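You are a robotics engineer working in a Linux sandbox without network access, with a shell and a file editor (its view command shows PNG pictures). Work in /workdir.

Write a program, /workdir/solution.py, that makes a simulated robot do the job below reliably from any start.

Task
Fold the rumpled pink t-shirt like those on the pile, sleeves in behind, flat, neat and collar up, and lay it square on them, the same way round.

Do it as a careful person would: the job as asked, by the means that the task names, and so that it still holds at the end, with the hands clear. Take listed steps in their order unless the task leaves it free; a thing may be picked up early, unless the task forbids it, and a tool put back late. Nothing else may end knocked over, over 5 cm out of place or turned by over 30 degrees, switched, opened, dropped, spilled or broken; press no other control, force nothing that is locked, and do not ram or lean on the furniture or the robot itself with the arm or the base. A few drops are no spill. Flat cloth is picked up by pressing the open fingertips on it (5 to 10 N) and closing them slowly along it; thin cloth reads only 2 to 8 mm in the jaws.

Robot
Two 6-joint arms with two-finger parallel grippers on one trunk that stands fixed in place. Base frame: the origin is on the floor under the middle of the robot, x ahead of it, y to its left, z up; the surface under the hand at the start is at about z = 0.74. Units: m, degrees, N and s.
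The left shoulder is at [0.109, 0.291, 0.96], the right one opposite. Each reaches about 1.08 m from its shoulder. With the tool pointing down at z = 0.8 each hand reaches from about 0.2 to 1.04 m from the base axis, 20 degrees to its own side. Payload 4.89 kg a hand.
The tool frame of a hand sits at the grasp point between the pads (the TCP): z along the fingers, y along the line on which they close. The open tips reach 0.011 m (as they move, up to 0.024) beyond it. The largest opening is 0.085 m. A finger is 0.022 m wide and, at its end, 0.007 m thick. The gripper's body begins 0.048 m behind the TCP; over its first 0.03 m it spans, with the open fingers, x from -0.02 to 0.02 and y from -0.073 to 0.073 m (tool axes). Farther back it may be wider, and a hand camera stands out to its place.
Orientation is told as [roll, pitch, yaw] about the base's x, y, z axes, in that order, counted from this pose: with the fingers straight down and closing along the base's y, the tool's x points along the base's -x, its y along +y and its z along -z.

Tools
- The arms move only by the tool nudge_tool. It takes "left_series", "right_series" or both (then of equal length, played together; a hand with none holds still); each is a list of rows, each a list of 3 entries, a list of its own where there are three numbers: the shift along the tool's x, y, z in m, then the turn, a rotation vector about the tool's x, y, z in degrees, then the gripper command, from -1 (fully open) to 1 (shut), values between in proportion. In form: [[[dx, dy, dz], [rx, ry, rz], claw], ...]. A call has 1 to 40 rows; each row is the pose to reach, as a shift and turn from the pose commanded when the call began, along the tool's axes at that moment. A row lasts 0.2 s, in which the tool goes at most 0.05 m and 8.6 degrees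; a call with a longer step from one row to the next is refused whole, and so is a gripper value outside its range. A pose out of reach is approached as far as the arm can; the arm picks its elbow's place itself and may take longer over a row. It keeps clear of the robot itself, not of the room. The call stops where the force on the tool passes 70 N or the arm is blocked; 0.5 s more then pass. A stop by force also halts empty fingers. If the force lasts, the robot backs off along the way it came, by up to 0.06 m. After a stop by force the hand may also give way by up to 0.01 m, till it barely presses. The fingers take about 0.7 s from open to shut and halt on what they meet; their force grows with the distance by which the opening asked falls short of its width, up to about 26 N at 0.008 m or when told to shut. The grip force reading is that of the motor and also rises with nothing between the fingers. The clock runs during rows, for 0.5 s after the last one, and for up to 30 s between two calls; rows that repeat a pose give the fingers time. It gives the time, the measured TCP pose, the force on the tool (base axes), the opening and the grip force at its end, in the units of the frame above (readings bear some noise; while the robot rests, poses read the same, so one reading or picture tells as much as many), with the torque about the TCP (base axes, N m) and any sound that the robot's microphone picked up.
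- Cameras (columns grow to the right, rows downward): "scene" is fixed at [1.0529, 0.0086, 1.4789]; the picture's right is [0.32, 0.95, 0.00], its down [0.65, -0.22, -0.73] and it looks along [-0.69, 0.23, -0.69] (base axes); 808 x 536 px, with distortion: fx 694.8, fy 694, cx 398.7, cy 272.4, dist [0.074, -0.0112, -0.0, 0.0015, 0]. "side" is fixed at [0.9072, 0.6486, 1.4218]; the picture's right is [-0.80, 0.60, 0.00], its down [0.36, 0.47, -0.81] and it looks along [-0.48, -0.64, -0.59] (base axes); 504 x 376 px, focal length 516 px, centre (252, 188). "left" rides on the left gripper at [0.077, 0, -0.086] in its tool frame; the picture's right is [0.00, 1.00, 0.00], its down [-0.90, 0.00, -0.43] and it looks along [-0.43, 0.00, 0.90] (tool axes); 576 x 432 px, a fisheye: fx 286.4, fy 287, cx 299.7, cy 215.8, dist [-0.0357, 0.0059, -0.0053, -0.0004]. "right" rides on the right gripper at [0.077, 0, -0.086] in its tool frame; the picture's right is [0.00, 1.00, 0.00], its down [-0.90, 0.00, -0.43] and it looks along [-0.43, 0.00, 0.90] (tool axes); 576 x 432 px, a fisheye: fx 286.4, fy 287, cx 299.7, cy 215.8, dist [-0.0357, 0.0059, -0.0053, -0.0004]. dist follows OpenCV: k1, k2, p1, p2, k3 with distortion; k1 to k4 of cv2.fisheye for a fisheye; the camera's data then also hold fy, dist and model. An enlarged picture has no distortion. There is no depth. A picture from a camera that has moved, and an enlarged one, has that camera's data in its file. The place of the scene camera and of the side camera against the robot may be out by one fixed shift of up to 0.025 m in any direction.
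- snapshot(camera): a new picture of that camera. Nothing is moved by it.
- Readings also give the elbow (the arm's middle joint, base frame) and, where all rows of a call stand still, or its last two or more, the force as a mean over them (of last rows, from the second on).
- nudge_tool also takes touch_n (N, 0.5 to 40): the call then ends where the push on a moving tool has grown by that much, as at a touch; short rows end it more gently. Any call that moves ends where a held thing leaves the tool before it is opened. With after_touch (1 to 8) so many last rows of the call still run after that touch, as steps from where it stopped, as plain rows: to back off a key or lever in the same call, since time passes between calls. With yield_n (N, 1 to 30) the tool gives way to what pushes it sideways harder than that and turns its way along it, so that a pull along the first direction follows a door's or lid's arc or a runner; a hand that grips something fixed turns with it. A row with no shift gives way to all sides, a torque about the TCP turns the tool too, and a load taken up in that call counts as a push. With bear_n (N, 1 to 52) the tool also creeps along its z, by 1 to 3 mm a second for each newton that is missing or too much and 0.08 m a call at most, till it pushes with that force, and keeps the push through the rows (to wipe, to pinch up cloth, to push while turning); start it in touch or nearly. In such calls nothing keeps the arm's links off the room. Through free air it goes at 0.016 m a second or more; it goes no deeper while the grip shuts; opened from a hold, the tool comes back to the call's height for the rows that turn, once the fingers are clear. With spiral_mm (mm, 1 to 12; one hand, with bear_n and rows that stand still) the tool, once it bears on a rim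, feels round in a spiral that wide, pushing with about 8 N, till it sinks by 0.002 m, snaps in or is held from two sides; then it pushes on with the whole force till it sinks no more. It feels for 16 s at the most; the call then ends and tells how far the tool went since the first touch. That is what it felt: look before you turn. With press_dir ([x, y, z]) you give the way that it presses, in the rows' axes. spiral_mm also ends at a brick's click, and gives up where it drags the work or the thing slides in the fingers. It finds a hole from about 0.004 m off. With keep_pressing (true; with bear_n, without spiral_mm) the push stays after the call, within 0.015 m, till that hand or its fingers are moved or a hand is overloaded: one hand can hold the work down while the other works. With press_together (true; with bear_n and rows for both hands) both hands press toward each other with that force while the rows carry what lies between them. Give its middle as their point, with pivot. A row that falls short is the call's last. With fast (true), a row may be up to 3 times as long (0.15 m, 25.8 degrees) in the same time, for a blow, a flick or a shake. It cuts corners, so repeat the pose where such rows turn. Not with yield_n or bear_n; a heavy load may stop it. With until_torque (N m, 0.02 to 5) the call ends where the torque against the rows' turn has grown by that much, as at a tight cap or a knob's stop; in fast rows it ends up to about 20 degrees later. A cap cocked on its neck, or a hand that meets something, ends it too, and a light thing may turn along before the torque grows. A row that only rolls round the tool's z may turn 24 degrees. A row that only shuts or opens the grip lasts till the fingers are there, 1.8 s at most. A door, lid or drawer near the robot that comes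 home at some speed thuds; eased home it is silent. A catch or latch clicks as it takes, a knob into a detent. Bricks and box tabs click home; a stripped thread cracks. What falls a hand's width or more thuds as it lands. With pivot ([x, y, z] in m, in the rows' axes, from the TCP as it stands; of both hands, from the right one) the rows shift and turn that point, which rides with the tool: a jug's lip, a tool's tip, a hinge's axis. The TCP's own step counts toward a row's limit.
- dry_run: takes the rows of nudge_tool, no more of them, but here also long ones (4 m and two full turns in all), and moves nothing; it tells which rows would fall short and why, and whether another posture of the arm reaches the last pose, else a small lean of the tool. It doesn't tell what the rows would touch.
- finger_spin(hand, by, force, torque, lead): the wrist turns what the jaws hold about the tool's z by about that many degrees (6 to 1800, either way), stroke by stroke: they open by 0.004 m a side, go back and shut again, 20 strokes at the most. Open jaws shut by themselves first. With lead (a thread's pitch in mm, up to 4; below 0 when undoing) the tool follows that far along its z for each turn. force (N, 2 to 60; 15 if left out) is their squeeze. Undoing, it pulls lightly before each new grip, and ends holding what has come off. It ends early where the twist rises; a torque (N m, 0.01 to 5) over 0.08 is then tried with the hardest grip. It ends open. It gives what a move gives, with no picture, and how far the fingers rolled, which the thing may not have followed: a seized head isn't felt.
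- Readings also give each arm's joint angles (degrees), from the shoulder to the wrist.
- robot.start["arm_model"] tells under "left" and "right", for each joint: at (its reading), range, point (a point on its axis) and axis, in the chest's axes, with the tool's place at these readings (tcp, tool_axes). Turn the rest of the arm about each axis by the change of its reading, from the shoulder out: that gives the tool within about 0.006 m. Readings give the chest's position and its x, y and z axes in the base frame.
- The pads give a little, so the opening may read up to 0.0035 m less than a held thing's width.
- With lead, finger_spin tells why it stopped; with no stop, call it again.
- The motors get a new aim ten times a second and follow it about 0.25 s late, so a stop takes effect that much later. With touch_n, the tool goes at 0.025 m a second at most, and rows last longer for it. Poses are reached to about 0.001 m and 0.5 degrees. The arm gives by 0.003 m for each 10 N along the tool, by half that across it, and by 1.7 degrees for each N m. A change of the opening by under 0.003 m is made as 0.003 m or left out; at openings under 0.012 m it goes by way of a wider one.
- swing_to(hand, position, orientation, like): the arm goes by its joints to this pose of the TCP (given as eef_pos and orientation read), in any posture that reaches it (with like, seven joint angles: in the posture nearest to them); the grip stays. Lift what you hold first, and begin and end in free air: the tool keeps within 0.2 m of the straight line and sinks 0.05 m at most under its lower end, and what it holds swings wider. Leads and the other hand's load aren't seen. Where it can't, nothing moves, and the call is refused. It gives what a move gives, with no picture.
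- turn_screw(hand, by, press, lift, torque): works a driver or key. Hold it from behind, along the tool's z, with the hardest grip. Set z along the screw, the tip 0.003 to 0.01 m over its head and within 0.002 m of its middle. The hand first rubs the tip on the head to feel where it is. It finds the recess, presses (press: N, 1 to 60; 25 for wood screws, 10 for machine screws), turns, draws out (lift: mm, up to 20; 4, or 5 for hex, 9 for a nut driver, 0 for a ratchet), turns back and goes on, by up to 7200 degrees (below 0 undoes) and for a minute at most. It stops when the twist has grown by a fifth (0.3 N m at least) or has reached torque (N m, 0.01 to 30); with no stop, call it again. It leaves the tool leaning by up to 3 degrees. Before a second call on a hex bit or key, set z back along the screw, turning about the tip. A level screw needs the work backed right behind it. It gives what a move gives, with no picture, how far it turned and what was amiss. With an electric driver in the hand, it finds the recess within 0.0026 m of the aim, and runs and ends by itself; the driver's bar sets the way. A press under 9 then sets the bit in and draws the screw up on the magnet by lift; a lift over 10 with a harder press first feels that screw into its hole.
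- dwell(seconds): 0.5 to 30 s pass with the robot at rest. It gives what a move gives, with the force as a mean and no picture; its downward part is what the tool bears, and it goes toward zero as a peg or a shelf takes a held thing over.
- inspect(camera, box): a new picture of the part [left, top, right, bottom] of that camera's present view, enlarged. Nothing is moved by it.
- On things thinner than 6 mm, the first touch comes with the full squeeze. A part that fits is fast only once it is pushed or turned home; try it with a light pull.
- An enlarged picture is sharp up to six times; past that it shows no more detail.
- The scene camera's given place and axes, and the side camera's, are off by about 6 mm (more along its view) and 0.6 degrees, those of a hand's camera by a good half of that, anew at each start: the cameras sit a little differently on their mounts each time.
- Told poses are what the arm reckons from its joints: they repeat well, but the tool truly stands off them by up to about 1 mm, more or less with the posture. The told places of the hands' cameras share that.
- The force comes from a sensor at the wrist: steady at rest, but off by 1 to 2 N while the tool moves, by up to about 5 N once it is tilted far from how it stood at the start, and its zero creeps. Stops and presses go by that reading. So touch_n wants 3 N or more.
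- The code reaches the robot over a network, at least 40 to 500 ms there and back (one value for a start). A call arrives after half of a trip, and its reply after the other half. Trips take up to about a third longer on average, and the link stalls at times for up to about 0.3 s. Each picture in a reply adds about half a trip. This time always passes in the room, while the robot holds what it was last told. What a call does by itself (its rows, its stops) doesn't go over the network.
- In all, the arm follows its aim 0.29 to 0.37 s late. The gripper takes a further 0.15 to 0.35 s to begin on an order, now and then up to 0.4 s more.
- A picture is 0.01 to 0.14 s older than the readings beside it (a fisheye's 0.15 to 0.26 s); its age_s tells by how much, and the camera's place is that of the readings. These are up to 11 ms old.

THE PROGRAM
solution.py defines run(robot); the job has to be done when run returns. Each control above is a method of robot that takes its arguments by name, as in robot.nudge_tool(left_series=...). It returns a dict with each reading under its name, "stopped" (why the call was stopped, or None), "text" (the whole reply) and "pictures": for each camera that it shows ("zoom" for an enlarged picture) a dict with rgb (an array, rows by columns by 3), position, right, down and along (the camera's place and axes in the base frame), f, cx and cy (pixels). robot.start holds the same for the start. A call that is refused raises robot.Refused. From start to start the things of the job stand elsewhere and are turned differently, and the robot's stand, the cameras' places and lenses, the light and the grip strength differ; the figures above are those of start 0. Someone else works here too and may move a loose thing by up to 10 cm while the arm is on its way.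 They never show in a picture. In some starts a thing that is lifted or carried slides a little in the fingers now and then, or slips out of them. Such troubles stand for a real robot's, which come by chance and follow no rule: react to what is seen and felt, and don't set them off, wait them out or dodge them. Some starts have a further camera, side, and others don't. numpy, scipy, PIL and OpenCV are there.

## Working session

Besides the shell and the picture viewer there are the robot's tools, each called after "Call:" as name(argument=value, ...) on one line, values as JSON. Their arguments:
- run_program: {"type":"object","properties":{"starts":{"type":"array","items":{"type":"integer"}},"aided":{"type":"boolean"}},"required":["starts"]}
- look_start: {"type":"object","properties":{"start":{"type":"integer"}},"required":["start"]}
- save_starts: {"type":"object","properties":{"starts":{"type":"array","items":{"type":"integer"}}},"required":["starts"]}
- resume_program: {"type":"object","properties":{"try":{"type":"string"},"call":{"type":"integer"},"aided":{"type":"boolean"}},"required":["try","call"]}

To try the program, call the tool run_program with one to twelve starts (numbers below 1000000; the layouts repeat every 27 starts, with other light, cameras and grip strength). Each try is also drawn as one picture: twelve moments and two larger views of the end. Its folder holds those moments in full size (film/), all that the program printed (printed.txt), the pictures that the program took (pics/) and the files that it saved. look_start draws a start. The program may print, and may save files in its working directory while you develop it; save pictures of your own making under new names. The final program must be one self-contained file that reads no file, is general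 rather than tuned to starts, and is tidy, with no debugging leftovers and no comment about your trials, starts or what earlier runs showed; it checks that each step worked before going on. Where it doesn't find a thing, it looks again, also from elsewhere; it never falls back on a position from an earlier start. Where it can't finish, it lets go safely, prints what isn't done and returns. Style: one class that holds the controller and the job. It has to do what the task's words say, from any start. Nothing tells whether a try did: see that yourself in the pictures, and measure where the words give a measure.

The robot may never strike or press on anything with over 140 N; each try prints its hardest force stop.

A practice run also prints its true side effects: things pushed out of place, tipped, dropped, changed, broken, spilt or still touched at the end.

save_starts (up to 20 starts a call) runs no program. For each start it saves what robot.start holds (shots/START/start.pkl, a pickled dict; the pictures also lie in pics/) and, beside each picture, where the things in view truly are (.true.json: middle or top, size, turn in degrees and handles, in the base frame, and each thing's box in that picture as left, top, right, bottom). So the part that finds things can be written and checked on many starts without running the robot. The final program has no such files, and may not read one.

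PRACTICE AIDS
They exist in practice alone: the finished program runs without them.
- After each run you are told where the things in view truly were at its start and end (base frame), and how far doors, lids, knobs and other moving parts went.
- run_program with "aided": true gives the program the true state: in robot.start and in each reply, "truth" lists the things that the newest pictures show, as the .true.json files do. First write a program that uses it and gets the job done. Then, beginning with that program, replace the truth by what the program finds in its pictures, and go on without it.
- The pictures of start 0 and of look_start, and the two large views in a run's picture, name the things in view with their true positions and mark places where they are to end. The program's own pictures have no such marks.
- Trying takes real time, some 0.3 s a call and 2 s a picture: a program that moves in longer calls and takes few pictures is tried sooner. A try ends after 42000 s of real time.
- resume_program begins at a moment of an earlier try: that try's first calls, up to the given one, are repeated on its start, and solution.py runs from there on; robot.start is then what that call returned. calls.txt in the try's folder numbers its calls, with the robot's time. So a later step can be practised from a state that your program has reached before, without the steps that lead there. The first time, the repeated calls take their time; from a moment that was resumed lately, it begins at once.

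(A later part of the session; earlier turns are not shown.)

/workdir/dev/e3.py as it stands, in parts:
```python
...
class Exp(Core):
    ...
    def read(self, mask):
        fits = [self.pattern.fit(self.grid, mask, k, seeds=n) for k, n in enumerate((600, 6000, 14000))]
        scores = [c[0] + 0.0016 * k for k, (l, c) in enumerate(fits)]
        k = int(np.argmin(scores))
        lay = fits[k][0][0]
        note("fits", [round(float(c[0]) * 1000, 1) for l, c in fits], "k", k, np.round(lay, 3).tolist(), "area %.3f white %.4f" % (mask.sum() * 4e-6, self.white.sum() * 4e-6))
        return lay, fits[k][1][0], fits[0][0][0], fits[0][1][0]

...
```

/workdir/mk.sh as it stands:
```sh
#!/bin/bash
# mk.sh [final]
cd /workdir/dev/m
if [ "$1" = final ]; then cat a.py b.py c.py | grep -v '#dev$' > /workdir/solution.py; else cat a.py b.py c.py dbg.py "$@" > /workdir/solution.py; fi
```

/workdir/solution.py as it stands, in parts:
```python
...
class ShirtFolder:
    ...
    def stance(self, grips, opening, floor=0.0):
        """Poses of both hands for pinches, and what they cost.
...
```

```bash
cd /workdir && cat dev/m/c.py | head -420
```

```text
    def find_pile(self):
        """Looks down on the pile: its middle, the way its collars point, its outline and the middle of its print."""
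        for height, aside in ((0.42, -0.03), (0.56, -0.1)):
            target = self.pile.mean()
            self.move({LEFT: [dict(self.rise(LEFT), opening=OPEN),
                              dict(pose=self.viewpoint(LEFT, target, height, aside), give=AIMED)]}, 0.5)
            pic = self.picture(LEFT)
            grid = make_grid(target - 0.28 - 0.28j, target + 0.28 + 0.28j, 0.002)
            _, pink, white = colours(pic, grid.at, self.pile_top - 0.013)
            self.debug_pile(pic, grid)  #dev
            parts = blobs(opened(solid(pink, 2), 4), 6000)
            if parts:
                break
        else:
            raise RuntimeError("the pile is not in sight")
        ring = hull(grid.at[min(parts, key=lambda part: abs(grid.at[part].mean() - target))])
        (u, v), (a, b), angle = cv2.minAreaRect(np.c_[ring.real, ring.imag].astype("f4"))
        middle, axis = complex(u, v), along(wrap(angle + 90 * (b > a), 180))
        marks = grid.at[opened(white & fill(grid, ring), 2)]
        mark = marks.mean() if len(marks) > 200 else None
        if mark is not None and dot(mark - middle, axis) > 0.02:
            axis = -axis
        note("pile", np.round(middle, 4), "axis %.1f size %.3f %.3f" % (bearing(axis), max(a, b), min(a, b)), mark)  #dev
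        return SimpleNamespace(middle=middle, axis=axis, ring=ring, mark=mark)

    # ---- Spreading the shirt

    def shortfall(self, places, heights):
        """How far the hands fall short of each of these pairs of places."""
        wish = np.tile([self.pose(hand) for hand in BOTH], (len(places), 1, 1))
        wish[..., :3], wish[..., 4:6] = raised(np.array(places), heights), 0
        poses, _ = self.relax(wish, np.tile(HELD, (len(places), 2, 1)))
        return np.linalg.norm((poses - wish)[..., :3], axis=-1).max(1) - np.minimum(self.room(poses).min(-1), 0)

    def string_out(self, hand):
        """Lifts the shirt with one hand and lays it out in a line; gives the grip for its far tip."""
        other, way, middle = 1 - hand, 1j * self.forward * SIDE[hand], self.centre - 0.02
        top, end = middle - 0.1 * way, middle + 0.2 * way
        yaw = self.pose(hand)[3]
        yaw += np.clip(self.heading(hand, middle) - yaw, -60, 60)
        watch, low = self.viewpoint(other, middle - 0.06 * way, 0.4, 0.12), self.pose(hand)[2]
        self.move({hand: [dict(height=low + 0.003), dict(height=low + 0.02, rows=2), dict(height=low + 0.15),
                          dict(at=top, height=0.52, yaw=yaw, lean=0, give=HELD * [5, 5, 3, 1, 1, 1]), dict(rows=2),
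                          dict(height=0.445), dict(at=(top + end) / 2, height=0.28, rows=3),
                          dict(at=end, height=0.115, rows=3)],
                   other: [dict(opening=OPEN, give=FREE), {}, self.rise(other, 0.18),
                           dict(pose=watch, at=middle - 0.36 * way, height=0.31, give=FREE), {}, {}, {},
                           dict(pose=watch, give=AIMED)]}, 0.45, keep=[hand])
        view = self.see({other: self.picture(other)}, 0.008)
        reach = abs(view.cloth - end) * (dot(view.cloth - end, way) < -0.03) if view else np.zeros(1)
        if reach.max() < 0.16:
            raise RuntimeError("the shirt did not trail out")
        tip = view.cloth[reach.argmax()]
        out = unit(tip - view.cloth[abs(view.cloth - tip) < 0.06].mean())
        return SimpleNamespace(at=tip - 0.025 * out, out=1j * out, play=45)

    def take_heap(self, view):
        """Pinches an outlying part of the shirt, however it lies; gives the hand that holds it."""
        middle = view.cloth.mean()
        spots = view.ring - 0.03 * np.exp(1j * np.angle(view.ring - middle))
        free = (spots.real > 0.02) & (spots.imag > 0.02) & (spots.imag < self.span - 0.035)
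        spots = spots[free & lookup(view.grid, view.mask, spots)]
        for spot in spots[np.argsort(-abs(spots - middle))][:240:20]:
            grip = SimpleNamespace(at=spot, out=1j * unit(spot - middle), play=45)
            cost, hand = min((self.stance({hand: grip}, 0.05)[1] + 10 * abs(spot - plane(self.shoulder(hand))), hand)
                             for hand in BOTH)
            if cost < 20:
                self.pinch({hand: grip}, 0.05, floor=0.003, hover=0.08)
                return hand
        raise RuntimeError("no part of the shirt is within reach")

    def funnel(self, hand):
        """From any hold, passes the shirt on by its lowest tips till two corners are held, and lays it out."""
        for _ in range(2):
            self.pinch({1 - hand: self.string_out(hand)}, 0.05, floor=0.001, hover=0.04, keep=[hand])
            hand = 1 - hand
        twists = [np.clip(self.heading(hand, self.centre) - self.pose(hand)[3], -30, 30) for hand in BOTH]
        self.spread(twists, 0.37, 0.3, complex(self.near + 0.06, self.mid), -1, stretch=0.11)

    def spread(self, twists, gap, length, finish, draw, across=1j, stretch=0.05, drag=0.04):
        """Hangs the shirt between both hands, pulls it taut and lays it down while drawing it toward `finish`."""
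        def pair(point):
            return [point + side * across * gap / 2 for side in SIDE]

        middle, half = (self.place(LEFT) + self.place(RIGHT)) / 2, (self.place(LEFT) - self.place(RIGHT)) / 2
        hold = finish - draw * length
        hold = complex(np.clip(hold.real, self.near + 0.08, self.near + 0.26), hold.imag)
        turn, ways = wrap(bearing(across) - bearing(half)), {}
        for hand in BOTH:
            ways[hand] = [dict(height=self.pose(hand)[2] + 0.07)]
            for share, height in ((0.35, 0.55), (0.7, 0.85), (1, 1)):
                arm = unit(half) * along(share * turn) * (abs(half) + min(1, 2 * share) * (gap / 2 - abs(half)))
                ways[hand].append(dict(at=middle + share * (hold - middle) + SIDE[hand] * arm, lean=0,
                                       height=height * (length + 0.1), yaw=self.pose(hand)[3] + share * twists[hand]))
        self.move(ways, 0.35, keep=BOTH)
        self.move({hand: [dict(at=self.place(hand) + SIDE[hand] * across * stretch)] for hand in BOTH},
                  0.05, keep=BOTH, touch=3)
        gap = abs(self.place(LEFT) - self.place(RIGHT)) - 0.012
        runs = length + drag - np.arange(0, 0.2, 0.02)
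        short = self.shortfall([pair(finish - draw * run) for run in runs], length + 0.035)
        run = runs[np.argmin(np.maximum(short, 0.003))]
        note("   gap %.3f run %.3f length %.3f" % (gap, run, length))  #dev
        course = ((run, length + 0.035, 0, 1), (run - 0.04, length - 0.035, 0, 2), (0.05, 0.026, 25, 8), (0, 0.004, 25, 2))
        self.move({hand: [dict(at=pair(finish - draw * back)[hand], height=height, lean=-lean * draw, rows=rows)
                          for back, height, lean, rows in course] for hand in BOTH}, 0.3, keep=BOTH)
        ends = [self.place(hand) for hand in BOTH]
        self.release({hand: 0.028 * draw for hand in BOTH})
        return ends

    @staticmethod
    def edge_grips(handles, across=1j):
        """Grips for a left and a right handle, with the twists that turn the held edge into line with the hands."""
        return {hand: SimpleNamespace(at=handle.edge - 0.007 * handle.out, out=handle.out, play=25,
                                      twist=wrap(bearing(-SIDE[hand] * across) - bearing(handle.inward)))
                for hand, handle in enumerate(handles)}

    def take_edge(self, grips):
        """Pinches with both hands; gives the twists that their wrists have room for."""
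        self.pinch(grips, 0.042)
        wound = [self.pose(hand)[3] - self.heading(hand, self.centre) for hand in BOTH]
        return [np.clip(wound[hand] + grips[hand].twist, -140, 140) - wound[hand] for hand in BOTH]

    def choose_edge(self, view, lay, face_up, history):
        """Which edge to lift the shirt by, "hem" or "top", and its handles; None if neither lies open."""
        repeats = {"hem": 0.25 * (history[-1:] == ["hem"] and not face_up) + 0.15 * (history[-2:] == ["hem"] * 2),
                   "top": 0.05 + 0.25 * (history[-1:] == ["top"])}
        plans = []
        for edge, course in (("hem", (0.03 + 0j, HEM, HEM.real)), ("top", (COLLAR, TIP, 0.15))):
            handles = sorted((find_handle(view, lay, side, *course) for side in SIDE), key=lambda h: -h.edge.imag)
            apart = handles[LEFT].edge - handles[RIGHT].edge
            cost = (2 if edge == "hem" else 1) * sum(handle.cost for handle in handles) + repeats[edge]
            cost += (abs(apart) < 0.15) + 0.004 * self.stance(self.edge_grips(handles), 0.042)[1]
            plans.append((cost, edge, handles))
        note("   plans", [(p[1], round(p[0], 3), [np.round(h.point, 3) for h in p[2]]) for p in plans])  #dev
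        cost, edge, handles = min(plans, key=lambda plan: plan[0])
        self.debug_lay(lay, handles)  #dev
        return (edge, handles) if cost < 0.8 else (None, None)

    def lift_by_top(self, handles):
        """Hangs the shirt by its shoulders and draws it toward the robot, which lays its hem open."""
        gap = abs(handles[LEFT].point - handles[RIGHT].point) - 0.07
        length = (handles[LEFT].point + handles[RIGHT].point).imag / 2 - 0.02
        self.spread(self.take_edge(self.edge_grips(handles)), gap, length, complex(self.near + 0.062, self.mid), -1)

    def lift_by_hem(self, handles, turn_over):
        """Hangs the shirt by its hem and draws it away from the robot, collar near.

        To turn it over, it is first laid crosswise, so that each hand can take the other's corner.
        """
        gap, length = abs(handles[LEFT].point - handles[RIGHT].point) - 0.07, COLLAR.imag - 0.018
        if turn_over:
            straight = (plane(self.local([0, 0, 0])) + 0.8 * self.forward).imag
            draw, v = min((1j, min(max(straight, 0.42), self.span - 0.07)),
                          (-1j, max(min(straight, self.span - 0.44), 0.06)), key=lambda end: abs(end[1] - straight))
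            across = 1j * draw
            ends = self.spread(self.take_edge(self.edge_grips(handles, across)), gap, length,
                               complex(self.near + 0.18, v), draw, across, drag=0.0)
            view, handles = self.look(), []
            for hand in (RIGHT, LEFT):
                outward = unit(draw + SIDE[hand] * across)
                edge, out = corner_at(view, ends[hand] + 0.025 * outward, outward)
                if abs(edge - ends[hand]) > 0.07:
                    raise RuntimeError("the hem is not where it was laid")
                handles.append(SimpleNamespace(edge=edge, out=out, inward=-SIDE[hand] * across))
        self.spread(self.take_edge(self.edge_grips(handles)), gap, length, complex(self.near + length, self.mid), 1)

    def lay_flat(self):
        """Works the shirt till it lies flat and face down, collar near; gives the view of it and its frame."""
        history, failures = [], 0
        while failures < 6 and self.state["clock"] < TIME_LIMIT - 110:
            if self.state["clock"] > 200 and history[-1:] != ["top"] or self.state["clock"] > 225: break  #dev
            try:
                view = self.look()
                fits = [fit_pattern(view, folds) for folds in range(3 if view.area > 0.055 else 0)]
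                face_up = len(view.print) > 75
                note("   fits", [round(float(f[0]) * 1000, 1) for f in fits], "area %.3f print %d" % (view.area, len(view.print)), history)  #dev
                if view.area > 0.115 and not face_up and history[-1:] == ["top"]:
                    origin, across, flaw = flat_frame(view, fits[0][1])
                    placed = abs(wrap(bearing(across) - 90)) < 15 and abs(origin + MIDDLE * across - self.centre) < 0.06
                    if placed and flaw < 1.15 + 0.25 * max(0, history.count("hem") - 1):
                        return view, origin, across
                misfit, lay = min(fits, key=lambda fit: fit[0] + 0.0008 * fit[1].size, default=(np.inf, None))
                edge, handles = self.choose_edge(view, lay, face_up, history) if misfit < 0.012 else (None, None)
                history.append(edge)
                if edge == "hem":
                    corners = laid(lay, PRINT + np.array([0, 0.002, 0.002j]))[0]
                    unfolded = ((corners[2] - corners[0]) / (corners[1] - corners[0] + 1e-9)).imag > 0
                    self.lift_by_hem(handles, face_up and unfolded == (handles[LEFT].point.real > 0))
                elif edge == "top":
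                    self.lift_by_top(handles)
                else:
                    self.funnel(self.take_heap(view))
            except RuntimeError as trouble:
                print("Spreading again, as", trouble)
                note("FAILED", trouble)  #dev
                failures += 1
                self.let_go()
        raise RuntimeError("the shirt could not be spread flat")

    # ---- Folding

    def fold_over(self, arcs):
        """Swings the pinched edges over and down; an arc is (start, crease point, goal, twist, final height)."""
        ways = {}
        for hand, (start, crease, goal, twist, floor) in arcs.items():
            yaw, lag, ways[hand] = self.pose(hand)[3], self.place(hand) - start, []
            for angle in (25, 60, 95, 130, 160, 180):
                swing, share = along(angle), angle / 180
                point = crease + abs(swing.real) * ((start if angle < 90 else goal) - crease)
                ways[hand].append(dict(at=point + lag * max(0, 1 - angle / 50), yaw=yaw + share * twist,
                                       height=0.82 * abs(start - crease) * swing.imag + floor * min(1, 2 * share),
                                       lean=-30 * share * unit(goal - crease), rows=2))
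        self.move(ways, 0.24, keep=BOTH)

    def fold_side(self, side, flat, view, origin, across):
        """Folds one side with its sleeve onto the shirt's back; `flat` is the view from before any fold."""
        def half(seen):
            return mirrored((seen.ring - origin) / across, side)

        def on_table(point):
            return origin + mirrored(point, side) * across

        def hem_edge(seen):
            level = extreme(half(seen), 1 - 1j).imag + 0.022
            return complex(half(seen)[abs(half(seen).imag - level) < 0.004].real.max(), level)

        def arc(held, pull, shift, *rest):
            crease = HEM_CREASE + dot(held - HEM_CREASE, line) * line
            return *(on_table(point + shift) for point in (held, crease, 2 * crease - held + 0.008 + pull)), *rest

        opening, depth, over = 0.038, 0.023, -side * across
        seam, line = unit(TIP - SHOULDER), unit(TOP_CREASE + 0.012 - HEM_CREASE)
        sleeve = half(view)[(half(view).real > 0.16) & (half(view).imag > 0.2) & (view.ring.imag < self.span - 0.035)]
        if not len(sleeve):
            raise RuntimeError("a sleeve is hidden")
        tip = sleeve[np.argmin(abs(sleeve - SHOULDER - 0.105 * seam) - 0.5 * sleeve.real)]
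        cuff, out = rim_at(view, on_table(tip))
        out = unit(out - over)
        hem = SimpleNamespace(at=on_table(hem_edge(view) + opening / 2 - depth), out=over)
        top = SimpleNamespace(at=cuff + (opening / 2 - depth) * out, out=out, twist=2 * bearing(-over / out))
        far, near = BOTH[::side]
        self.pinch({far: hem, near: top}, opening, steady=True)
        held = SHOULDER + abs(tip - SHOULDER) * seam - depth * mirrored(out / across, side)
        self.fold_over({far: arc(hem_edge(flat) - depth, -0.003j, hem_edge(view) - hem_edge(flat), 0, 0.012),
                        near: arc(held, 0.003j, 0, top.twist, 0.022)})
        # The sleeve is laid down short, then drawn on until the crease is seen to be in its place.
        self.release({far: 0.022 * over}, 0.026, keep=[near])
        self.move({far: [dict(pose=self.viewpoint(far, self.centre, 0.55, 0.2), give=AIMED)]}, 0.6, keep=[near])
        view = self.see({far: self.picture(far)}) or view
        excess = half(view)[abs(half(view).imag - TOP_CREASE.imag) < 0.03].real.max(initial=0) - TOP_CREASE.real
        note("   excess %.3f tip" % excess, np.round(tip, 3), [round(half(view)[abs(half(view).imag - y) < 0.01].real.max(initial=0), 3) for y in np.arange(0.02, 0.41, 0.04)])  #dev
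        if excess > 0.002:
            self.move({near: [dict(at=self.place(near) + 2 * min(excess, 0.035) * over)]}, 0.1, keep=[near])
        self.release({near: 0.022 * over}, 0.026)
        view = self.look()
        note("   side", side, [round(half(view)[abs(half(view).imag - y) < 0.01].real.max(initial=0), 3) for y in np.arange(0.02, 0.41, 0.04)])  #dev
        if half(view).real.max() > TOP_CREASE.real + 0.03:
            raise RuntimeError("a side did not fold in")
        return view

    def fold_half(self, view, origin, across):
        """Folds the hem up to the collar."""
        opening, depth = 0.046, 0.032
        ring = (view.ring - origin) / across
        crease = ring.imag.max() - FOLDED_LENGTH
        chest = ring[abs(ring.imag - 0.33) < 0.05].real
        corners = [mirrored(extreme(mirrored(ring, side), 1 - 1j), side) for side in SIDE]
        aside = (chest.max() + chest.min()) / 2 - np.mean(corners).real
        grips, arcs = {}, {}
        for hand, corner in enumerate(corners):
            out = mirrored(along(-45), SIDE[hand])
            held = corner - depth * out
            goal = complex(held.real + aside + 0.002 * SIDE[hand], 2 * crease - held.imag - 0.014)
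            grips[hand] = SimpleNamespace(at=origin + (held + opening / 2 * out) * across, out=out * across,
                                          lean=-5 * out * across)
            points = held, complex(held.real + aside / 2, crease), goal
            arcs[hand] = *(origin + point * across for point in points), -25 * SIDE[hand], 0.024
        self.pinch(grips, opening, floor=0.0005, steady=True)
        self.fold_over(arcs)
        self.release({hand: 0.03j * across for hand in BOTH}, 0.026)

    # ---- Laying it on the pile

    def measure_packet(self, view, axis):
        """The middle of the folded shirt's fold, the way from its collar to there, its length and the fold's width."""
        def section(level):
            right, left = np.percentile(z.imag[abs(z.real - level) < 0.015], [2, 98])
            return complex(level, (right + left) / 2), left - right + 0.004

        for _ in range(2):
            z = view.cloth / axis
            first, last = z.real.min(), np.percentile(z.real, 97) + 0.006
            if abs(last - first - FOLDED_LENGTH) > 0.04:
                raise RuntimeError("the shirt did not fold in half")
            (chest, _), (waist, width) = section(first + 0.055), section(last - 0.04)
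            fold, axis = complex(last, waist.imag) * axis, axis * unit(waist - chest)
        note("packet", np.round(fold, 4), "axis %.1f size %.3f %.3f extent %.3f %.3f" % (bearing(axis), last - first, width, np.ptp(z.real), np.ptp(z.imag)))  #dev
        if abs(np.ptp(z.imag) - FOLDED_WIDTH) > 0.045:
            raise RuntimeError("the folded shirt is out of shape")
        return fold, axis, last - first, width

    def put_on_pile(self, axis):
        """Lifts the folded shirt by its fold and lays it on the pile, collar first, which turns it face up."""
        pile = self.find_pile()
        self.set_pile(pile.ring)
        self.pile_top = self.touch_down(LEFT, pile.middle, 0.05)
        note("pile top", self.pile_top)  #dev
        fold, axis, length, width = self.measure_packet(self.look(), axis)
        pile.middle += self.pile.mean() - pile.ring.mean()
        opening, depth = 0.056, 0.034
        hang, lane = length - depth, max(width / 2 - 0.022, 0.058)
        holds = {LEFT: (1j * lane, 5j), RIGHT: (-1j * lane, 30j)}
        if ONE_HAND(self): holds = {LEFT: (0j, 0j)}  #dev
        self.pinch({hand: SimpleNamespace(at=fold + (aside - depth + opening / 2) * axis, out=axis, play=8,
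                                          lean=(pitch - 15) * axis, yaw=bearing(axis) + 90)
                    for hand, (aside, pitch) in holds.items()}, opening, floor=0.0005, steady=True)
        self.move({hand: [dict(at=fold + (aside - depth - back) * axis, height=height, lean=(pitch + lean) * axis,
                               give=CARRIED, rows=2)
                          for back, height, lean in ((0.015, 0.035, -10), (0.6 * hang, hang, 0),
                                                     (0.6 * hang, hang + self.pile_top + 0.04, 0))]
                   for hand, (aside, pitch) in holds.items()}, 0.24, keep=holds)

        def over_pile(hand, ahead, height, lean):
            aside, pitch = holds[hand]
            return dict(at=pile.middle + (aside + depth - length / 2 + ahead) * pile.axis, height=self.pile_top + height,
                        yaw=bearing(pile.axis) + 90, lean=(pitch + lean) * pile.axis, give=CARRIED, rows=2)

        # The fingers end pointing along the shirt, as far as there is room behind them.
        leans = np.array([45, 30, 15, 0])
        wish = np.array([[self.waypoint(self.pose(hand), **over_pile(hand, 0.004, 0.03, lean) if hand in holds else {})
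                          for hand in BOTH] for lean in leans])
        lean = leans[np.argmin(self.relax(wish, np.tile(CARRIED, (len(leans), 2, 1)))[1] - leans / 15)]
        note("   hands", len(holds), "lean", lean)  #dev
        ways = {hand: [dict(over_pile(hand, hang, hang + 0.035, lean / 2), rows=12),
                       dict(over_pile(hand, hang, hang + 0.015, lean / 2), rows=3)] for hand in holds}
        self.move(ways, 0.24, keep=holds)
        self.move({hand: [over_pile(hand, ahead, max(ahead, 0.03), lean * (0.5 + k / 10))
                          for k, ahead in enumerate(np.linspace(hang - 0.004, 0.004, 6))] for hand in holds},
                  0.24, keep=holds)
        self.release({hand: -0.042 * pile.axis for hand in holds}, 0.034)
        return pile

    def check_pile(self, before):
        """Raises if the shirt does not lie square on the pile."""
        self.move({RIGHT: [dict(pose=self.viewpoint(RIGHT, self.centre, 0.55, 0.2), give=FREE)]}, 0.5)
        self.pile_top += 0.012
        after = self.find_pile()
        z = (after.ring - before.middle) / before.axis
        beyond = max(abs(z.real).max() - FOLDED_LENGTH / 2, abs(z.imag).max() - FOLDED_WIDTH / 2)
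        note("beyond %.3f" % beyond, None if after.mark is None or before.mark is None else np.round((after.mark - before.mark) / before.axis, 3))  #dev

    # ---- The job

    def let_go(self):
        """Lays down whatever is held, at the place of work, and opens the hands."""
        holding = [hand for hand in BOTH if self.holds(hand) and self.pose(hand)[2] > 0.03]
        if holding:
            with suppress(RuntimeError):
                self.string_out(holding[0])
        with suppress(RuntimeError):
            self.move({hand: [dict(opening=max(self.opening[hand], 0.04), give=FIXED), self.rise(hand, 0.2)]
                       for hand in BOTH})

    def run(self):
        self.survey()
        self.feel_table()
        for _ in range(2):
            try:
                flat, *frame = self.lay_flat()
                view = self.fold_side(-1, flat, flat, *frame)
                view = self.fold_side(1, flat, view, *frame)
                self.fold_half(view, *frame)
                self.check_pile(self.put_on_pile(-1j * frame[1]))
                return
            except RuntimeError as trouble:
                print("Starting again, as", trouble)
                note("FAILED", trouble)  #dev
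                self.let_go()
                if self.state["clock"] > 150:  #dev
                    return  #dev


def run(robot):
    ShirtFolder(robot).run()
```

```bash
cd /workdir && sed -i 's/hem = SimpleNamespace(at=on_table(hem_edge(view) + opening \/ 2 - depth), out=over)/hem = SimpleNamespace(at=on_table(hem_edge(view) + opening \/ 2 - depth), out=-over)/' dev/m/c.py && grep -n "out=-over" dev/m/c.py && ./mk.sh && cat dev/m/dbg.py && cat dev/stages.py && cat dev/devs.py && sed -n 1,200p dev/fake3.py
```

```text
240:        hem = SimpleNamespace(at=on_table(hem_edge(view) + opening / 2 - depth), out=-over)


import pickle, time, traceback
np.set_printoptions(legacy='1.25', suppress=True)
T0, SAVED, LAST = time.time(), [0], {}


def note(*a):
    with open("log.txt", "a") as f:
        print(*a, file=f)


def _plan(self, wish, eased):
    d = abs(eased - wish).max(0)
    r = self.room(eased)
    LAST["plan"] = " dev%s room %.3f#%d" % (np.round(np.r_[1000 * d[:, :3].max(1), d[:, 3:6].max(1)]).astype(int).tolist(), r.min(), r.min(0).argmin())


def _move(self, part):
    who = [f.name for f in traceback.extract_stack()[-4:-2]]
    s = "%-22s t=%.1f r=%.0f n=%d" % ("/".join(who)[-22:], self.state["clock"], time.time() - T0, len(part))
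    for h in BOTH:
        q = self.pose(h)
        s += " | %.3f %.3f %.3f %d %d %d F%.0f w%.1f" % (*q[:3], *np.round(q[3:6]), self.state[NAMES[h] + "_force"][2], 1000 * self.state[NAMES[h] + "_grip_width"])
    off = max(np.linalg.norm((self.pose(h) - part[-1, h])[:3]) for h in BOTH)
    stop = self.state["stopped"] or ""
    note(s + LAST.pop("plan", ""), "off %.3f" % off if off > 0.004 else "", "touch" if "changed by" in stop else stop[:150])
    if who[-1] in ("spread", "fold_over", "put_on_pile") or who[-1] == "release" and who[0] == "put_on_pile":
        _side(self, who[-1])
    for l in self.state["text"].split("\n"):
        if "out of reach" in l or "would" in l or "sound" in l.lower():
            note("      TEXT", l[:260])


def _keep(self, tag, pics):
    keys = lies = None
    for t in self.state.get("truth", []):
        if t["name"] == "pink t-shirt":
            keys, lies = np.array([self.local(p) for p in t["own_corners"] + [t["neck"]]]), t["lies_open"]
    name = "k%02d_%s" % (SAVED[0], tag)
    SAVED[0] += 1
    note("  keep", name, lies, "" if keys is None else np.round(keys, 3).tolist())
    pickle.dump(dict(pics=pics, keys=keys, origin=self.origin, axes=self.axes, pile=self.pile, truth=self.state.get("truth")), open(name + ".pkl", "wb"))
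    return name


def _px(grid, z):
    z = (z - grid.low) / grid.cell
    return int(round(z.imag)), int(round(z.real))


def _view(self, pics, view):
    pics = list(pics.values())
    name = _keep(self, traceback.extract_stack()[-4].name if len(pics) == 2 else "tip" if traceback.extract_stack()[-3].name == "string_out" else "crease", pics)
    im = top_view(pics[0], self.grid.at, 0.004)
    if view:
        im[grown(view.mask, 1) & ~view.mask] = (0, 255, 0)
    LAST["im"], LAST["name"] = im, name
    cv2.imwrite(name + ".jpg", im[::-1, ::-1, ::-1])


def _lay(self, lay, handles):
    im = LAST["im"]
    for z in laid(lay, resample(whole(HEM, ARMPIT, CUFF, TIP, SHOULDER, COLLAR, NECK), 200))[0]:
        cv2.circle(im, _px(self.grid, z), 0, (0, 0, 0), -1)
    for h in handles:
        cv2.line(im, _px(self.grid, h.edge + 0.014 * h.out), _px(self.grid, h.edge - 0.028 * h.out), (255, 255, 0), 2)
    cv2.imwrite(LAST["name"] + ".jpg", im[::-1, ::-1, ::-1])


def _pile(self, pic, grid):
    cv2.imwrite(_keep(self, "pile", [pic]) + ".jpg", top_view(pic, grid.at, self.pile_top - 0.013)[::-1, ::-1, ::-1])


def _side(self, tag):
    pic = self.robot.snapshot(camera="scene")["pictures"]["scene"]
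    cv2.imwrite("s%02d_%03d_%s.jpg" % (SAVED[0], self.state["clock"], tag), pic["rgb"][..., ::-1])


ShirtFolder.debug_plan, ShirtFolder.debug_move, ShirtFolder.debug_view = _plan, _move, _view
ShirtFolder.debug_lay, ShirtFolder.debug_pile, ShirtFolder.debug_side = _lay, _pile, _side


def run(robot):
    try:
        ShirtFolder(robot).run()
    except Exception:
        note(traceback.format_exc())


def ONE_HAND(self):
    p = plane(self.origin) + self.pile.mean() * plane(self.axes[:, 0])
    one = [0.668+0.578j, 0.728+0.44j, 0.596+0.478j, 0.405+0.195j, 0.67+0.176j, 0.817+0.256j]
    two = [0.6+0.517j, 0.725+0.391j, 0.459+0.304j, 0.381+0.322j, 0.758+0.369j, 0.346+0.346j]
    import os
    return os.environ["ONE"] == "1" if "ONE" in os.environ else min(abs(p - z) for z in one) < min(abs(p - z) for z in two)
import sys,os,glob,pickle,importlib.util,numpy as np,cv2
sys.path.insert(0,'/workdir/dev'); from mont import mont
sp=importlib.util.spec_from_file_location('sol','/workdir/solution.py'); m=importlib.util.module_from_spec(sp); sp.loader.exec_module(m)
def view(f,wu,wv,h=.004,cam=0,c=None,cell=.001):
    d=pickle.load(open(f,'rb')); pic=d['pics'][min(cam,len(d['pics'])-1)]
    if c is None:
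        k=m.plane(d['keys']); c=complex((k.real.max()+k.real.min())/2,(k.imag.max()+k.imag.min())/2)
    g=m.make_grid(c-complex(wu,wv)/2,c+complex(wu,wv)/2,cell); im=m.top_view(pic,g.at,h).copy()
    if d['keys'] is not None:
        for z,col in zip(m.plane(d['keys']),((255,0,0),(255,128,0),(0,0,255),(0,200,255),(255,255,0))):
            z=(z-g.low)/cell; cv2.circle(im,(int(z.imag),int(z.real)),3,col,-1)
    im=im[::-1,::-1,::-1].copy(); cv2.putText(im,f.split('_start')[-1][:8],(2,14),0,.5,(0,255,255)); return im
if __name__=='__main__':
    rows=[]
    for d in sys.argv[1:]:
        fs=sorted(glob.glob(d+'/k*.pkl')); i=[k for k,f in enumerate(fs) if 'fold_sides' in f][0]
        row=[view(fs[i-1],.48,.52)]
        for f in fs[i:]:
            if 'fold_sides' in f: row.append(view(f,.48,.40 if len(row)==1 else .28))
            elif 'pile.pkl' in f and 'put_on' not in f:
                if f==fs[-1]: row.append(view(f,.34,.30,.045,c=pickle.load(open(f,'rb'))['pile'].mean()))
            else: 
                k=m.plane(pickle.load(open(f,'rb'))['keys']); row.append(view(f,.34,.30,.01,c=k[4]+.11))
        rows.append(row)
    mont(rows,'/workdir/pics/a.png',400)
import sys,re
for d in sys.argv[1:]:
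    out=[]
    for l in open(d+'/log.txt'):
        m=re.search(r'dev\[(\d+), (\d+), (\d+), (\d+)\] room (\S+)#(\d+)',l)
        if m:
            a=list(map(int,m.groups()[:4])); r=float(m.group(5)); w=l.split()[0]
            if ('look' in w or 'survey' in w or 'touch' in w or 'feel' in w or 'find_pile' in w or 'check' in w) and r>-.002: continue
            if max(a[:2])>(45 if 'string' in w or 'pinch' in w else 8) or max(a[2:])>40 or r<-.001: out.append('%s %s %s#%s'%(w[-16:],a,m.group(5),m.group(6)))
        if 'FAILED' in l or ('slant' in l and 'slant 0 short 0.00' not in l): out.append(l.strip())
    print(d.split('/')[-1],'; '.join(out))
"""Kinematic stand-in with drawn pictures and scripted shirt states."""
import sys,os,json,glob,copy,pickle,time,importlib.util,numpy as np,cv2
from scipy.spatial.transform import Rotation as Ro
sp=importlib.util.spec_from_file_location('sol','/workdir/solution.py'); m=importlib.util.module_from_spec(sp); sp.loader.exec_module(m)
DOWN=m.DOWN
KNOWN={0:.44-.184j,1:.496-.128j,13:.492-.228j,14:.592-.276j,16:.258-.086j,2:.536-.328j,22:.192-.324j,25:.296-.324j,3:.281-.326j,4:.492-.524j,6:.436-.328j,9:.288-.324j}
RING=m.whole(m.HEM,m.ARMPIT,m.CUFF,m.TIP,m.SHOULDER,m.COLLAR,m.NECK)
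def rect(c,ax,l,w): return c+ax*np.array([l+1j*w,l-1j*w,-l-1j*w,-l+1j*w])/2
class Fake:
    class Refused(Exception): pass
    def __init__(s,n):
        s.start=pickle.load(open(f'/workdir/shots/{n}/start.pkl','rb')); s.st=copy.deepcopy(s.start); s.st['pictures']={}
        for f in glob.glob(f'/workdir/shots/{n}/pics/*.true.json'):
            for t in json.load(open(f))['things']:
                if t['name']=='folded pink t-shirt' and t['centre'][2]>0.76: s.pc,s.pa=complex(*t['centre'][:2]),m.along(t['yaw']+90)
                if t['name']=='pink t-shirt': s.heap=complex(*t['centre'][:2])
        s.turn=m.along(-45) if n==16 else 1
        s.o=KNOWN.get(n, s.pc-(.175+.70j))
        s.shirt=[rect(s.heap,m.along(20),.2,.1),rect(s.heap,m.along(70),.16,.09)]; s.white=None
        s.yaw={h:s.st[h+'_orientation'][2] for h in m.NAMES}; s.cpu=0
        r,c=np.mgrid[:432,:576]; P=s.start['pictures']['left']; z=(c-P['cx'])/P['f']+1j*(r-P['cy'])/P['fy']
        t=np.linspace(0,1.4,200); a=np.interp(abs(z),t*np.polyval([*P['dist'][::-1],1],t*t),t); z=z/np.maximum(abs(z),1e-9)*np.sin(a)
        s.rays=np.stack([z.real,z.imag,np.cos(a)],-1); s.P=P
    def R(s,h): return Ro.from_euler('xyz',s.st[h+'_orientation'],degrees=True).as_matrix()@DOWN
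    def nudge_tool(s,left_series=None,right_series=None,fast=False,touch_n=None):
        s.st['stopped']=None; s.st['text']=''
        if left_series and right_series: assert len(left_series)==len(right_series)
        for k,(h,rows) in enumerate((('left',left_series),('right',right_series))):
            if not rows: continue
            assert len(rows)<=40
            json.dumps(rows)
            p=np.zeros(3); r=Ro.identity(); R=s.R(h); p0=np.array(s.st[h+'_eef_pos'])
            for d,rv,c in rows:
                q=Ro.from_rotvec(rv,degrees=True)
                assert np.linalg.norm(np.array(d)-p)<=(0.15 if fast else 0.05),(d,p)
                assert np.degrees((r.inv()*q).magnitude())<=(25.8 if fast else 8.6)
                p=np.array(d); r=q
                s.yaw[h]+=m.wrap(Ro.from_matrix(R@r.as_matrix()@DOWN).as_euler('ZXY',degrees=True)[0]-s.yaw[h])
            e=p0+R@p
            if touch_n:
                s.st['stopped']='changed by'
                if e[2]<p0[2]-.02: e[2]=.7625+(.042 if abs(m.plane(e)-s.pc)<.1 else 0)
            s.st[h+'_eef_pos']=e.tolist()
            s.st[h+'_orientation']=Ro.from_matrix(R@r.as_matrix()@DOWN).as_euler('xyz',degrees=True).tolist()
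            s.st[h+'_grip_width']=max(0.003,(1-c)/2*0.085); n=len(rows)
            hd=m.bearing(m.plane(e)-.06-.42j*m.SIDE[k]); s.st[h+'_joint angles']=[-hd*m.SIDE[k],0,0,0,0,0,(s.yaw[h]-hd)*m.SIDE[k]]
        s.st['clock']+=0.2*n+0.8
        return copy.deepcopy(s.st)
    def snapshot(s,camera):
        if camera=='scene': return dict(s.st,pictures={camera:s.start['pictures'][camera]})
        R=s.R(camera); A=np.array([R@[0,1,0],R@[-.9036,0,-.4284],R@[-.4284,0,.9036]]); pos=s.st[camera+'_eef_pos']+R@m.CAMERA
        d=s.rays@A; g=m.make_grid(-.3-1.2j,1.6+1.4j,.002) if not hasattr(s,'g') else s.g; s.g=g
        rgb=np.full((432,576,3),(120,100,70),'u1')
        for polys,z,col in (([s.o+s.turn*np.array([0,.8,.8+1.4j,1.4j])],.74,(130,165,210)),(s.shirt,.744,(245,150,165)),(s.white or [],.744,(240,240,245)),
                            ([rect(s.pc,s.pa,.229,.189)],.772,(245,150,165)),([rect(s.pc-.06*s.pa,s.pa,.08,.07)],.772,(240,240,245))):
            hit=m.plane(pos+d*((z-pos[2])/np.minimum(d[...,2:],-.01)))
            for p in polys: rgb[m.lookup(g,m.fill(g,p),hit)]=col
        return dict(s.st,pictures={camera:dict(s.P,rgb=rgb,position=pos,right=A[0],down=A[1],along=A[2])})
def test(n):
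    f=Fake(n); S=m.ShirtFolder(f); W=lambda z:m.plane(S.origin)+z*m.plane(S.axes[:,0])
    def wrapf(name,before=None,after=None):
        g=getattr(S,name)
        def w(*a,**k):
            if before: before(*a,**k)
            r=g(*a,**k)
            if after: after(r,*a,**k)
            return r
        setattr(S,name,w)
    def string(hand):
        way=1j*S.forward*m.SIDE[hand]; f.shirt=[W(rect(S.centre-.02+.02*way,way,.36,.07))]
    wrapf('string_out',string)
    st=dict(k=0,up=True)
    def spread(ends,twists,gap,length,finish,draw,across=1j,**k):
        st['k']+=1; f.white=None; dense=m.resample(RING,200)
        if st['k']==1:
            lay=np.array([[S.near+.05,S.mid,0.75,2.4,0.0]]); z=m.laid(lay,dense)[0]; z+=S.near+.03-z.real.min(); f.shirt=[W(m.hull(z))]
            P=m.PATTERN; pts=P.grid.at[P.off_cloth==0]; z=m.laid(lay,pts)[0]; z+=S.near+.03-z.real.min()
            mask=np.zeros(S.grid.at.shape,bool); i=((z-S.grid.low)/.002); mask[i.real.astype(int),i.imag.astype(int).clip(0,460)]=1
            f.shirt=[W(m.outline(S.grid,m.solid(m.grown(mask,1),2)))]
        elif draw==-1 and length<.39:
            z=dense.real+1j*np.minimum(dense.imag,.36) if st['up'] else RING; T=lambda z:W(finish+(z-.36j)*1j); f.shirt=[T(z)]; st['T']=T; st['ring']=RING.copy(); f.white=[T(rect(.24j,1,.08,.05))] if st['up'] else None
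        else:
            T=lambda z:W(finish+(z-.018j)*1j*draw); f.shirt=[T(RING)]; st['T']=T; st['ring']=RING.copy()
            if draw!=1: st['up']=not st['up']
            f.white=[T(rect(.24j,1,.08,.05))] if st['up'] and draw==1 else None
    wrapf('spread',after=spread)
    def fold(r,arcs):
        st['f']=st.get('f',0)+1; z=m.resample(st['ring'],300)
        z={1:np.maximum(z.real,-.08-.05*z.imag)+1j*z.imag,2:np.minimum(z.real,.08+.05*z.imag)+1j*z.imag,3:z.real+1j*np.maximum(z.imag,.202)}[st['f']]
        st['ring']=z; f.shirt=[st['T'](z)]
    wrapf('fold_over',after=fold)
    wrapf('check_pile',lambda p:setattr(f,'shirt',[]))
    t=time.process_time(); S.run(); print(n,'clock %.0f cpu %.0f'%(f.st['clock'],time.process_time()-t),flush=True)
if __name__=='__main__':
    for n in sys.argv[1:]:
        d='/tmp/fake/'+n; os.system(f'rm -rf {d}; mkdir -p {d}'); os.chdir(d)
        try: test(int(n))
        except Exception:
            import traceback; print(n,traceback.format_exc()[-900:])
```

```bash
cd /workdir && export OMP_NUM_THREADS=1 OPENBLAS_NUM_THREADS=1; sed -i "s/'fold_sides'/'fold_side'/g" dev/stages.py; (python3 dev/fake3.py 0 1 2 3 4 5 > /tmp/f1.txt &  python3 dev/fake3.py 11 14 16 21 22 24 > /tmp/f2.txt; wait); cat /tmp/f1.txt /tmp/f2.txt; python3 dev/devs.py /tmp/fake/{0,1,2,3,4,5,11,14,16,21,22,24}; grep -h "hands" /tmp/fake/{0,1,2,3,4,5,11,14,16,21,22,24}/log.txt | tr '\n' ' '
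```

```text
0 clock 200 cpu 12
1 clock 198 cpu 14
2 clock 199 cpu 14
3 clock 199 cpu 12
4 clock 201 cpu 14
5 clock 200 cpu 12
11 clock 199 cpu 12
14 clock 203 cpu 15
Starting again, as the place to pinch is out of reach
Starting again, as a side did not fold in
16 clock 180 cpu 13
21 clock 198 cpu 12
22 clock 201 cpu 12
24 clock 198 cpu 11
0 
1 w/spread [0, 0, 8, 48] 0.008#12
2 
3 
4 w/string_out [2, 0, 41, 0] 0.008#0; w/spread [0, 0, 43, 20] 0.007#0; w/spread [0, 0, 48, 7] 0.008#0; _pile/touch_down [0, 0, 0, 0] -0.003#10
5 w/spread [12, 0, 52, 0] -0.001#9; _pile/touch_down [0, 1, 0, 0] -0.004#10
11 w/spread [11, 0, 32, 2] -0.005#9
14 w/spread [0, 0, 51, 45] 0.006#12; w/spread [0, 0, 23, 41] 0.007#12; w/spread [0, 0, 45, 45] 0.007#0; _pile/touch_down [0, 0, 0, 0] -0.003#10
16 FAILED the place to pinch is out of reach; FAILED a side did not fold in
21 w/spread [0, 0, 41, 33] 0.007#12
22 w/spread [12, 0, 49, 0] -0.001#9; _pile/touch_down [0, 0, 0, 0] -0.003#10
24 
   hands 2 lean 45    hands 1 lean 45    hands 2 lean 45    hands 2 lean 30    hands 1 lean 45    hands 2 lean 15    hands 1 lean 30    hands 2 lean 45    hands 1 lean 45    hands 2 lean 15    hands 1 lean 45 
```

```bash
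cd /workdir && grep -n -B12 -A2 "FAILED" /tmp/fake/16/log.txt | cut -c1-220 | head -40; head -3 /tmp/fake/16/log.txt | cut -c1-200
```

```text
86-fold_side/pinch        t=130.4 r=36 n=9 | 0.119 0.068 -0.000 -19 0 0 F0 w3.0 | 0.410 0.149 0.000 0 0 0 F0 w3.0 dev[0, 0, 0, 0] room 0.049#17  
87-w/fold_over            t=133.6 r=36 n=12 | 0.098 0.268 0.022 18 -6 -29 F0 w3.0 | 0.405 0.235 0.012 0 1 -30 F0 w3.0 dev[0, 0, 0, 0] room 0.037#17  
88-fold_side/release      t=135.4 r=36 n=5 | 0.098 0.268 0.022 18 -6 -29 F0 w3.0 | 0.405 0.259 0.082 0 1 -30 F0 w26.0 dev[0, 0, 0, 0] room 0.041#17  
89-run/fold_side          t=137.0 r=36 n=4 | 0.098 0.268 0.022 18 -6 -29 F0 w3.0 | 0.337 0.119 0.444 30 -6 0 F0 w85.0 dev[0, 0, 0, 0] room 0.048#5  
90-  keep k38_crease None 
91-   excess 0.003 tip (0.231+0.32j) [0.081, 0.083, 0.085, 0.087, 0.089, 0.091, 0.093, 0.095, 0.097, 0.099]
92-run/fold_side          t=138.0 r=36 n=1 | 0.098 0.275 0.022 18 -6 -29 F0 w3.0 | 0.337 0.119 0.444 30 -6 0 F0 w85.0 dev[0, 0, 0, 0] room 0.048#5  
93-fold_side/release      t=139.8 r=36 n=5 | 0.098 0.299 0.092 18 -6 -29 F0 w26.0 | 0.337 0.119 0.444 30 -6 0 F0 w85.0 dev[0, 0, 0, 0] room 0.053#5  
94-fold_side/look         t=141.6 r=36 n=5 | 0.172 0.474 0.447 15 -4 0 F0 w85.0 | 0.337 0.119 0.444 31 -6 0 F0 w85.0 dev[0, 0, 0, 0] room 0.023#0  
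95-  keep k39_fold_side None 
96-   side -1 [0.081, 0.083, 0.085, 0.087, 0.089, 0.091, 0.093, 0.095, 0.097, 0.099]
97-   stance [[0.411, 0.426, -0.0, 179.964, 0.89, -1.168, 0.038], [0.105, 0.498, 0.0, 206.642, -10.664, 4.474, 0.038]] 20225.4
98:FAILED the place to pinch is out of reach
99-run/let_go             t=142.8 r=36 n=2 | 0.172 0.474 0.447 15 -4 0 F0 w85.0 | 0.337 0.119 0.444 31 -6 0 F0 w85.0 dev[0, 0, 0, 0] room 0.023#0  
100-lay_flat/look          t=144.0 r=36 n=2 | 0.172 0.474 0.447 15 -4 0 F0 w85.0 | 0.337 0.119 0.444 31 -6 0 F0 w85.0 dev[0, 0, 0, 0] room 0.023#0  
--
117-fold_side/pinch        t=164.4 r=39 n=7 | 0.113 0.050 0.030 -19 0 0 F0 w38.0 | 0.410 0.130 0.030 0 0 0 F0 w38.0 dev[0, 0, 0, 0] room 0.023#0  
118-fold_side/pinch        t=167.0 r=39 n=9 | 0.119 0.068 -0.000 -19 0 0 F0 w3.0 | 0.410 0.149 0.000 0 0 0 F0 w3.0 dev[0, 0, 0, 0] room 0.049#5  
119-w/fold_over            t=170.2 r=39 n=12 | 0.098 0.268 0.022 18 -6 -29 F0 w3.0 | 0.405 0.235 0.012 0 1 -30 F0 w3.0 dev[0, 0, 0, 0] room 0.037#17  
120-fold_side/release      t=172.0 r=39 n=5 | 0.098 0.268 0.022 18 -6 -29 F0 w3.0 | 0.405 0.259 0.082 0 1 -30 F0 w26.0 dev[0, 0, 0, 0] room 0.041#17  
121-run/fold_side          t=173.6 r=39 n=4 | 0.098 0.268 0.022 18 -6 -29 F0 w3.0 | 0.337 0.119 0.444 30 -6 0 F0 w85.0 dev[0, 0, 0, 0] room 0.048#5  
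122-  keep k42_crease None 
123-   excess 0.133 tip (0.231+0.32j) [0.153, 0.151, 0.151, 0.151, 0.151, 0.151, 0.215, 0.239, 0.215, 0.159]
124-run/fold_side          t=175.2 r=40 n=4 | 0.098 0.338 0.022 18 -6 -29 F0 w3.0 | 0.337 0.119 0.444 30 -6 0 F0 w85.0 dev[0, 0, 0, 0] room 0.048#5  
125-fold_side/release      t=177.0 r=40 n=5 | 0.098 0.362 0.092 18 -6 -29 F0 w26.0 | 0.337 0.119 0.444 30 -6 0 F0 w85.0 dev[0, 0, 0, 0] room 0.053#5  
126-fold_side/look         t=178.8 r=40 n=5 | 0.172 0.474 0.447 15 -4 0 F0 w85.0 | 0.337 0.119 0.444 31 -6 0 F0 w85.0 dev[0, 0, 0, 0] room 0.023#0  
127-  keep k43_fold_side None 
128-   side -1 [0.153, 0.151, 0.151, 0.151, 0.151, 0.151, 0.215, 0.239, 0.217, 0.159]
129:FAILED a side did not fold in
130-run/let_go             t=180.0 r=40 n=2 | 0.172 0.474 0.447 15 -4 0 F0 w85.0 | 0.337 0.119 0.444 31 -6 0 F0 w85.0 dev[0, 0, 0, 0] room 0.023#0  
run/survey             t=1.8 r=27 n=5 | 0.420 0.320 0.520 0 3 0 F0 w85.0 | 0.420 -0.240 0.520 0 3 0 F0 w85.0 dev[0, 0, 0, 0] room 0.065#13  
bulk [0.044 0.013]
table [ 0.258 -0.086  0.74 ] -45.0 heap (0.188+0.332j) pile (0.16+0.647j) span 0.537 near 0.012 mid 0.277
```

```bash
cd /workdir && grep -n -A42 "def fold_sides" dev/m011/c.py
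```

```text
218:    def fold_sides(self, view, origin, across):
219-        """Folds each side with its sleeve onto the shirt's back."""
220-        def hem_edge(side):
221-            half = mirrored((view.ring - origin) / across, side)
222-            level = extreme(half, 1 - 1j).imag + 0.022
223-            return complex(half[abs(half.imag - level) < 0.004].real.max(), level)
224-
225-        def on_table(point):
226-            return origin + mirrored(point, side) * across
227-
228-        opening, depth, crease = 0.038, 0.023, FOLDED_WIDTH / 2
229-        seam = unit(TIP - SHOULDER)
230-        edges = {side: hem_edge(side) for side in SIDE}
231-        for side in (-1, 1):
232-            half = mirrored((view.ring - origin) / across, side)
233-            sleeve = half[(half.real > 0.165) & (half.imag > 0.2)]
234-            if not len(sleeve):
235-                raise RuntimeError("a sleeve is hidden")
236-            cuff, out = rim_at(view, on_table(sleeve[np.argmin(abs(abs(sleeve - SHOULDER) - 0.1) - 0.2 * sleeve.real)]))
237-            hem = SimpleNamespace(at=on_table(hem_edge(side) + opening / 2 - depth), out=side * across)
238-            top = SimpleNamespace(at=cuff + (opening / 2 - depth) * out, out=out,
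239-                                  twist=np.clip(wrap(bearing(across) - bearing(out), 180), -40, 40))
240-            own = LEFT if side > 0 else RIGHT
241-            far = min((own, 1 - own), key=lambda hand: 2 * (hand != own) + self.stance({hand: hem, 1 - hand: top}, opening)[1])
242-            self.pinch({far: hem, 1 - far: top}, opening, steady=True)
243-            arcs = {}
244-            for hand, held, pull, shift, twist in (
245-                    (far, edges[side] - depth, -0.003j, hem_edge(side) - edges[side], 0),
246-                    (1 - far, SHOULDER + (0.1 - 1j * depth) * seam, 0.003j, 0, top.twist)):
247-                points = held, complex(crease, held.imag), 2 * crease + 0.008 + mirrored(held, -1) + pull
248-                arcs[hand] = *(on_table(point + shift) for point in points), twist
249-            self.fold_over(arcs, 0.008)
250-            view = self.look()
251-            half = mirrored((view.ring - origin) / across, side)
252-            note("   side", side, [round(half[abs(half.imag - y) < 0.01].real.max(initial=0), 3) for y in np.arange(0.02, 0.41, 0.04)])  #dev
253-            if half.real.max() > crease + 0.035:
254-                raise RuntimeError("a side did not fold in")
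255-        return view
256-
257-    def fold_half(self, view, origin, across):
258-        """Folds the hem up to the collar."""
259-        opening, depth = 0.046, 0.032
260-        ring = (view.ring - origin) / across
```

```bash
cd /workdir && python3 - <<'E'
s=open('dev/m/c.py').read()
s=s.replace("""        far, near = BOTH[::side]
""","""        far, near = min((BOTH[::side], BOTH[::-side]), key=lambda hands: self.stance(
            dict(zip(hands, (hem, top))), opening)[1] + 2 * (hands != BOTH[::side]))
""")
open('dev/m/c.py','w').write(s)
E
./mk.sh; export OMP_NUM_THREADS=1 OPENBLAS_NUM_THREADS=1; (python3 dev/fake3.py 16 0 > /tmp/f1.txt &  python3 dev/fake3.py 22 1 > /tmp/f2.txt; wait); cat /tmp/f1.txt /tmp/f2.txt; python3 dev/devs.py /tmp/fake/{16,0,22,1}; grep -h "hands" /tmp/fake/16/log.txt; cp solution.py dev/sol_012.py; rm -rf dev/m012; cp -r dev/m dev/m012
```

```text
16 clock 198 cpu 12
0 clock 200 cpu 12
22 clock 201 cpu 11
1 clock 198 cpu 12
16 
0 
22 w/spread [12, 0, 49, 0] -0.001#9; _pile/touch_down [0, 0, 0, 0] -0.003#10
1 w/spread [0, 0, 8, 48] 0.008#12
   hands 1 lean 45
```

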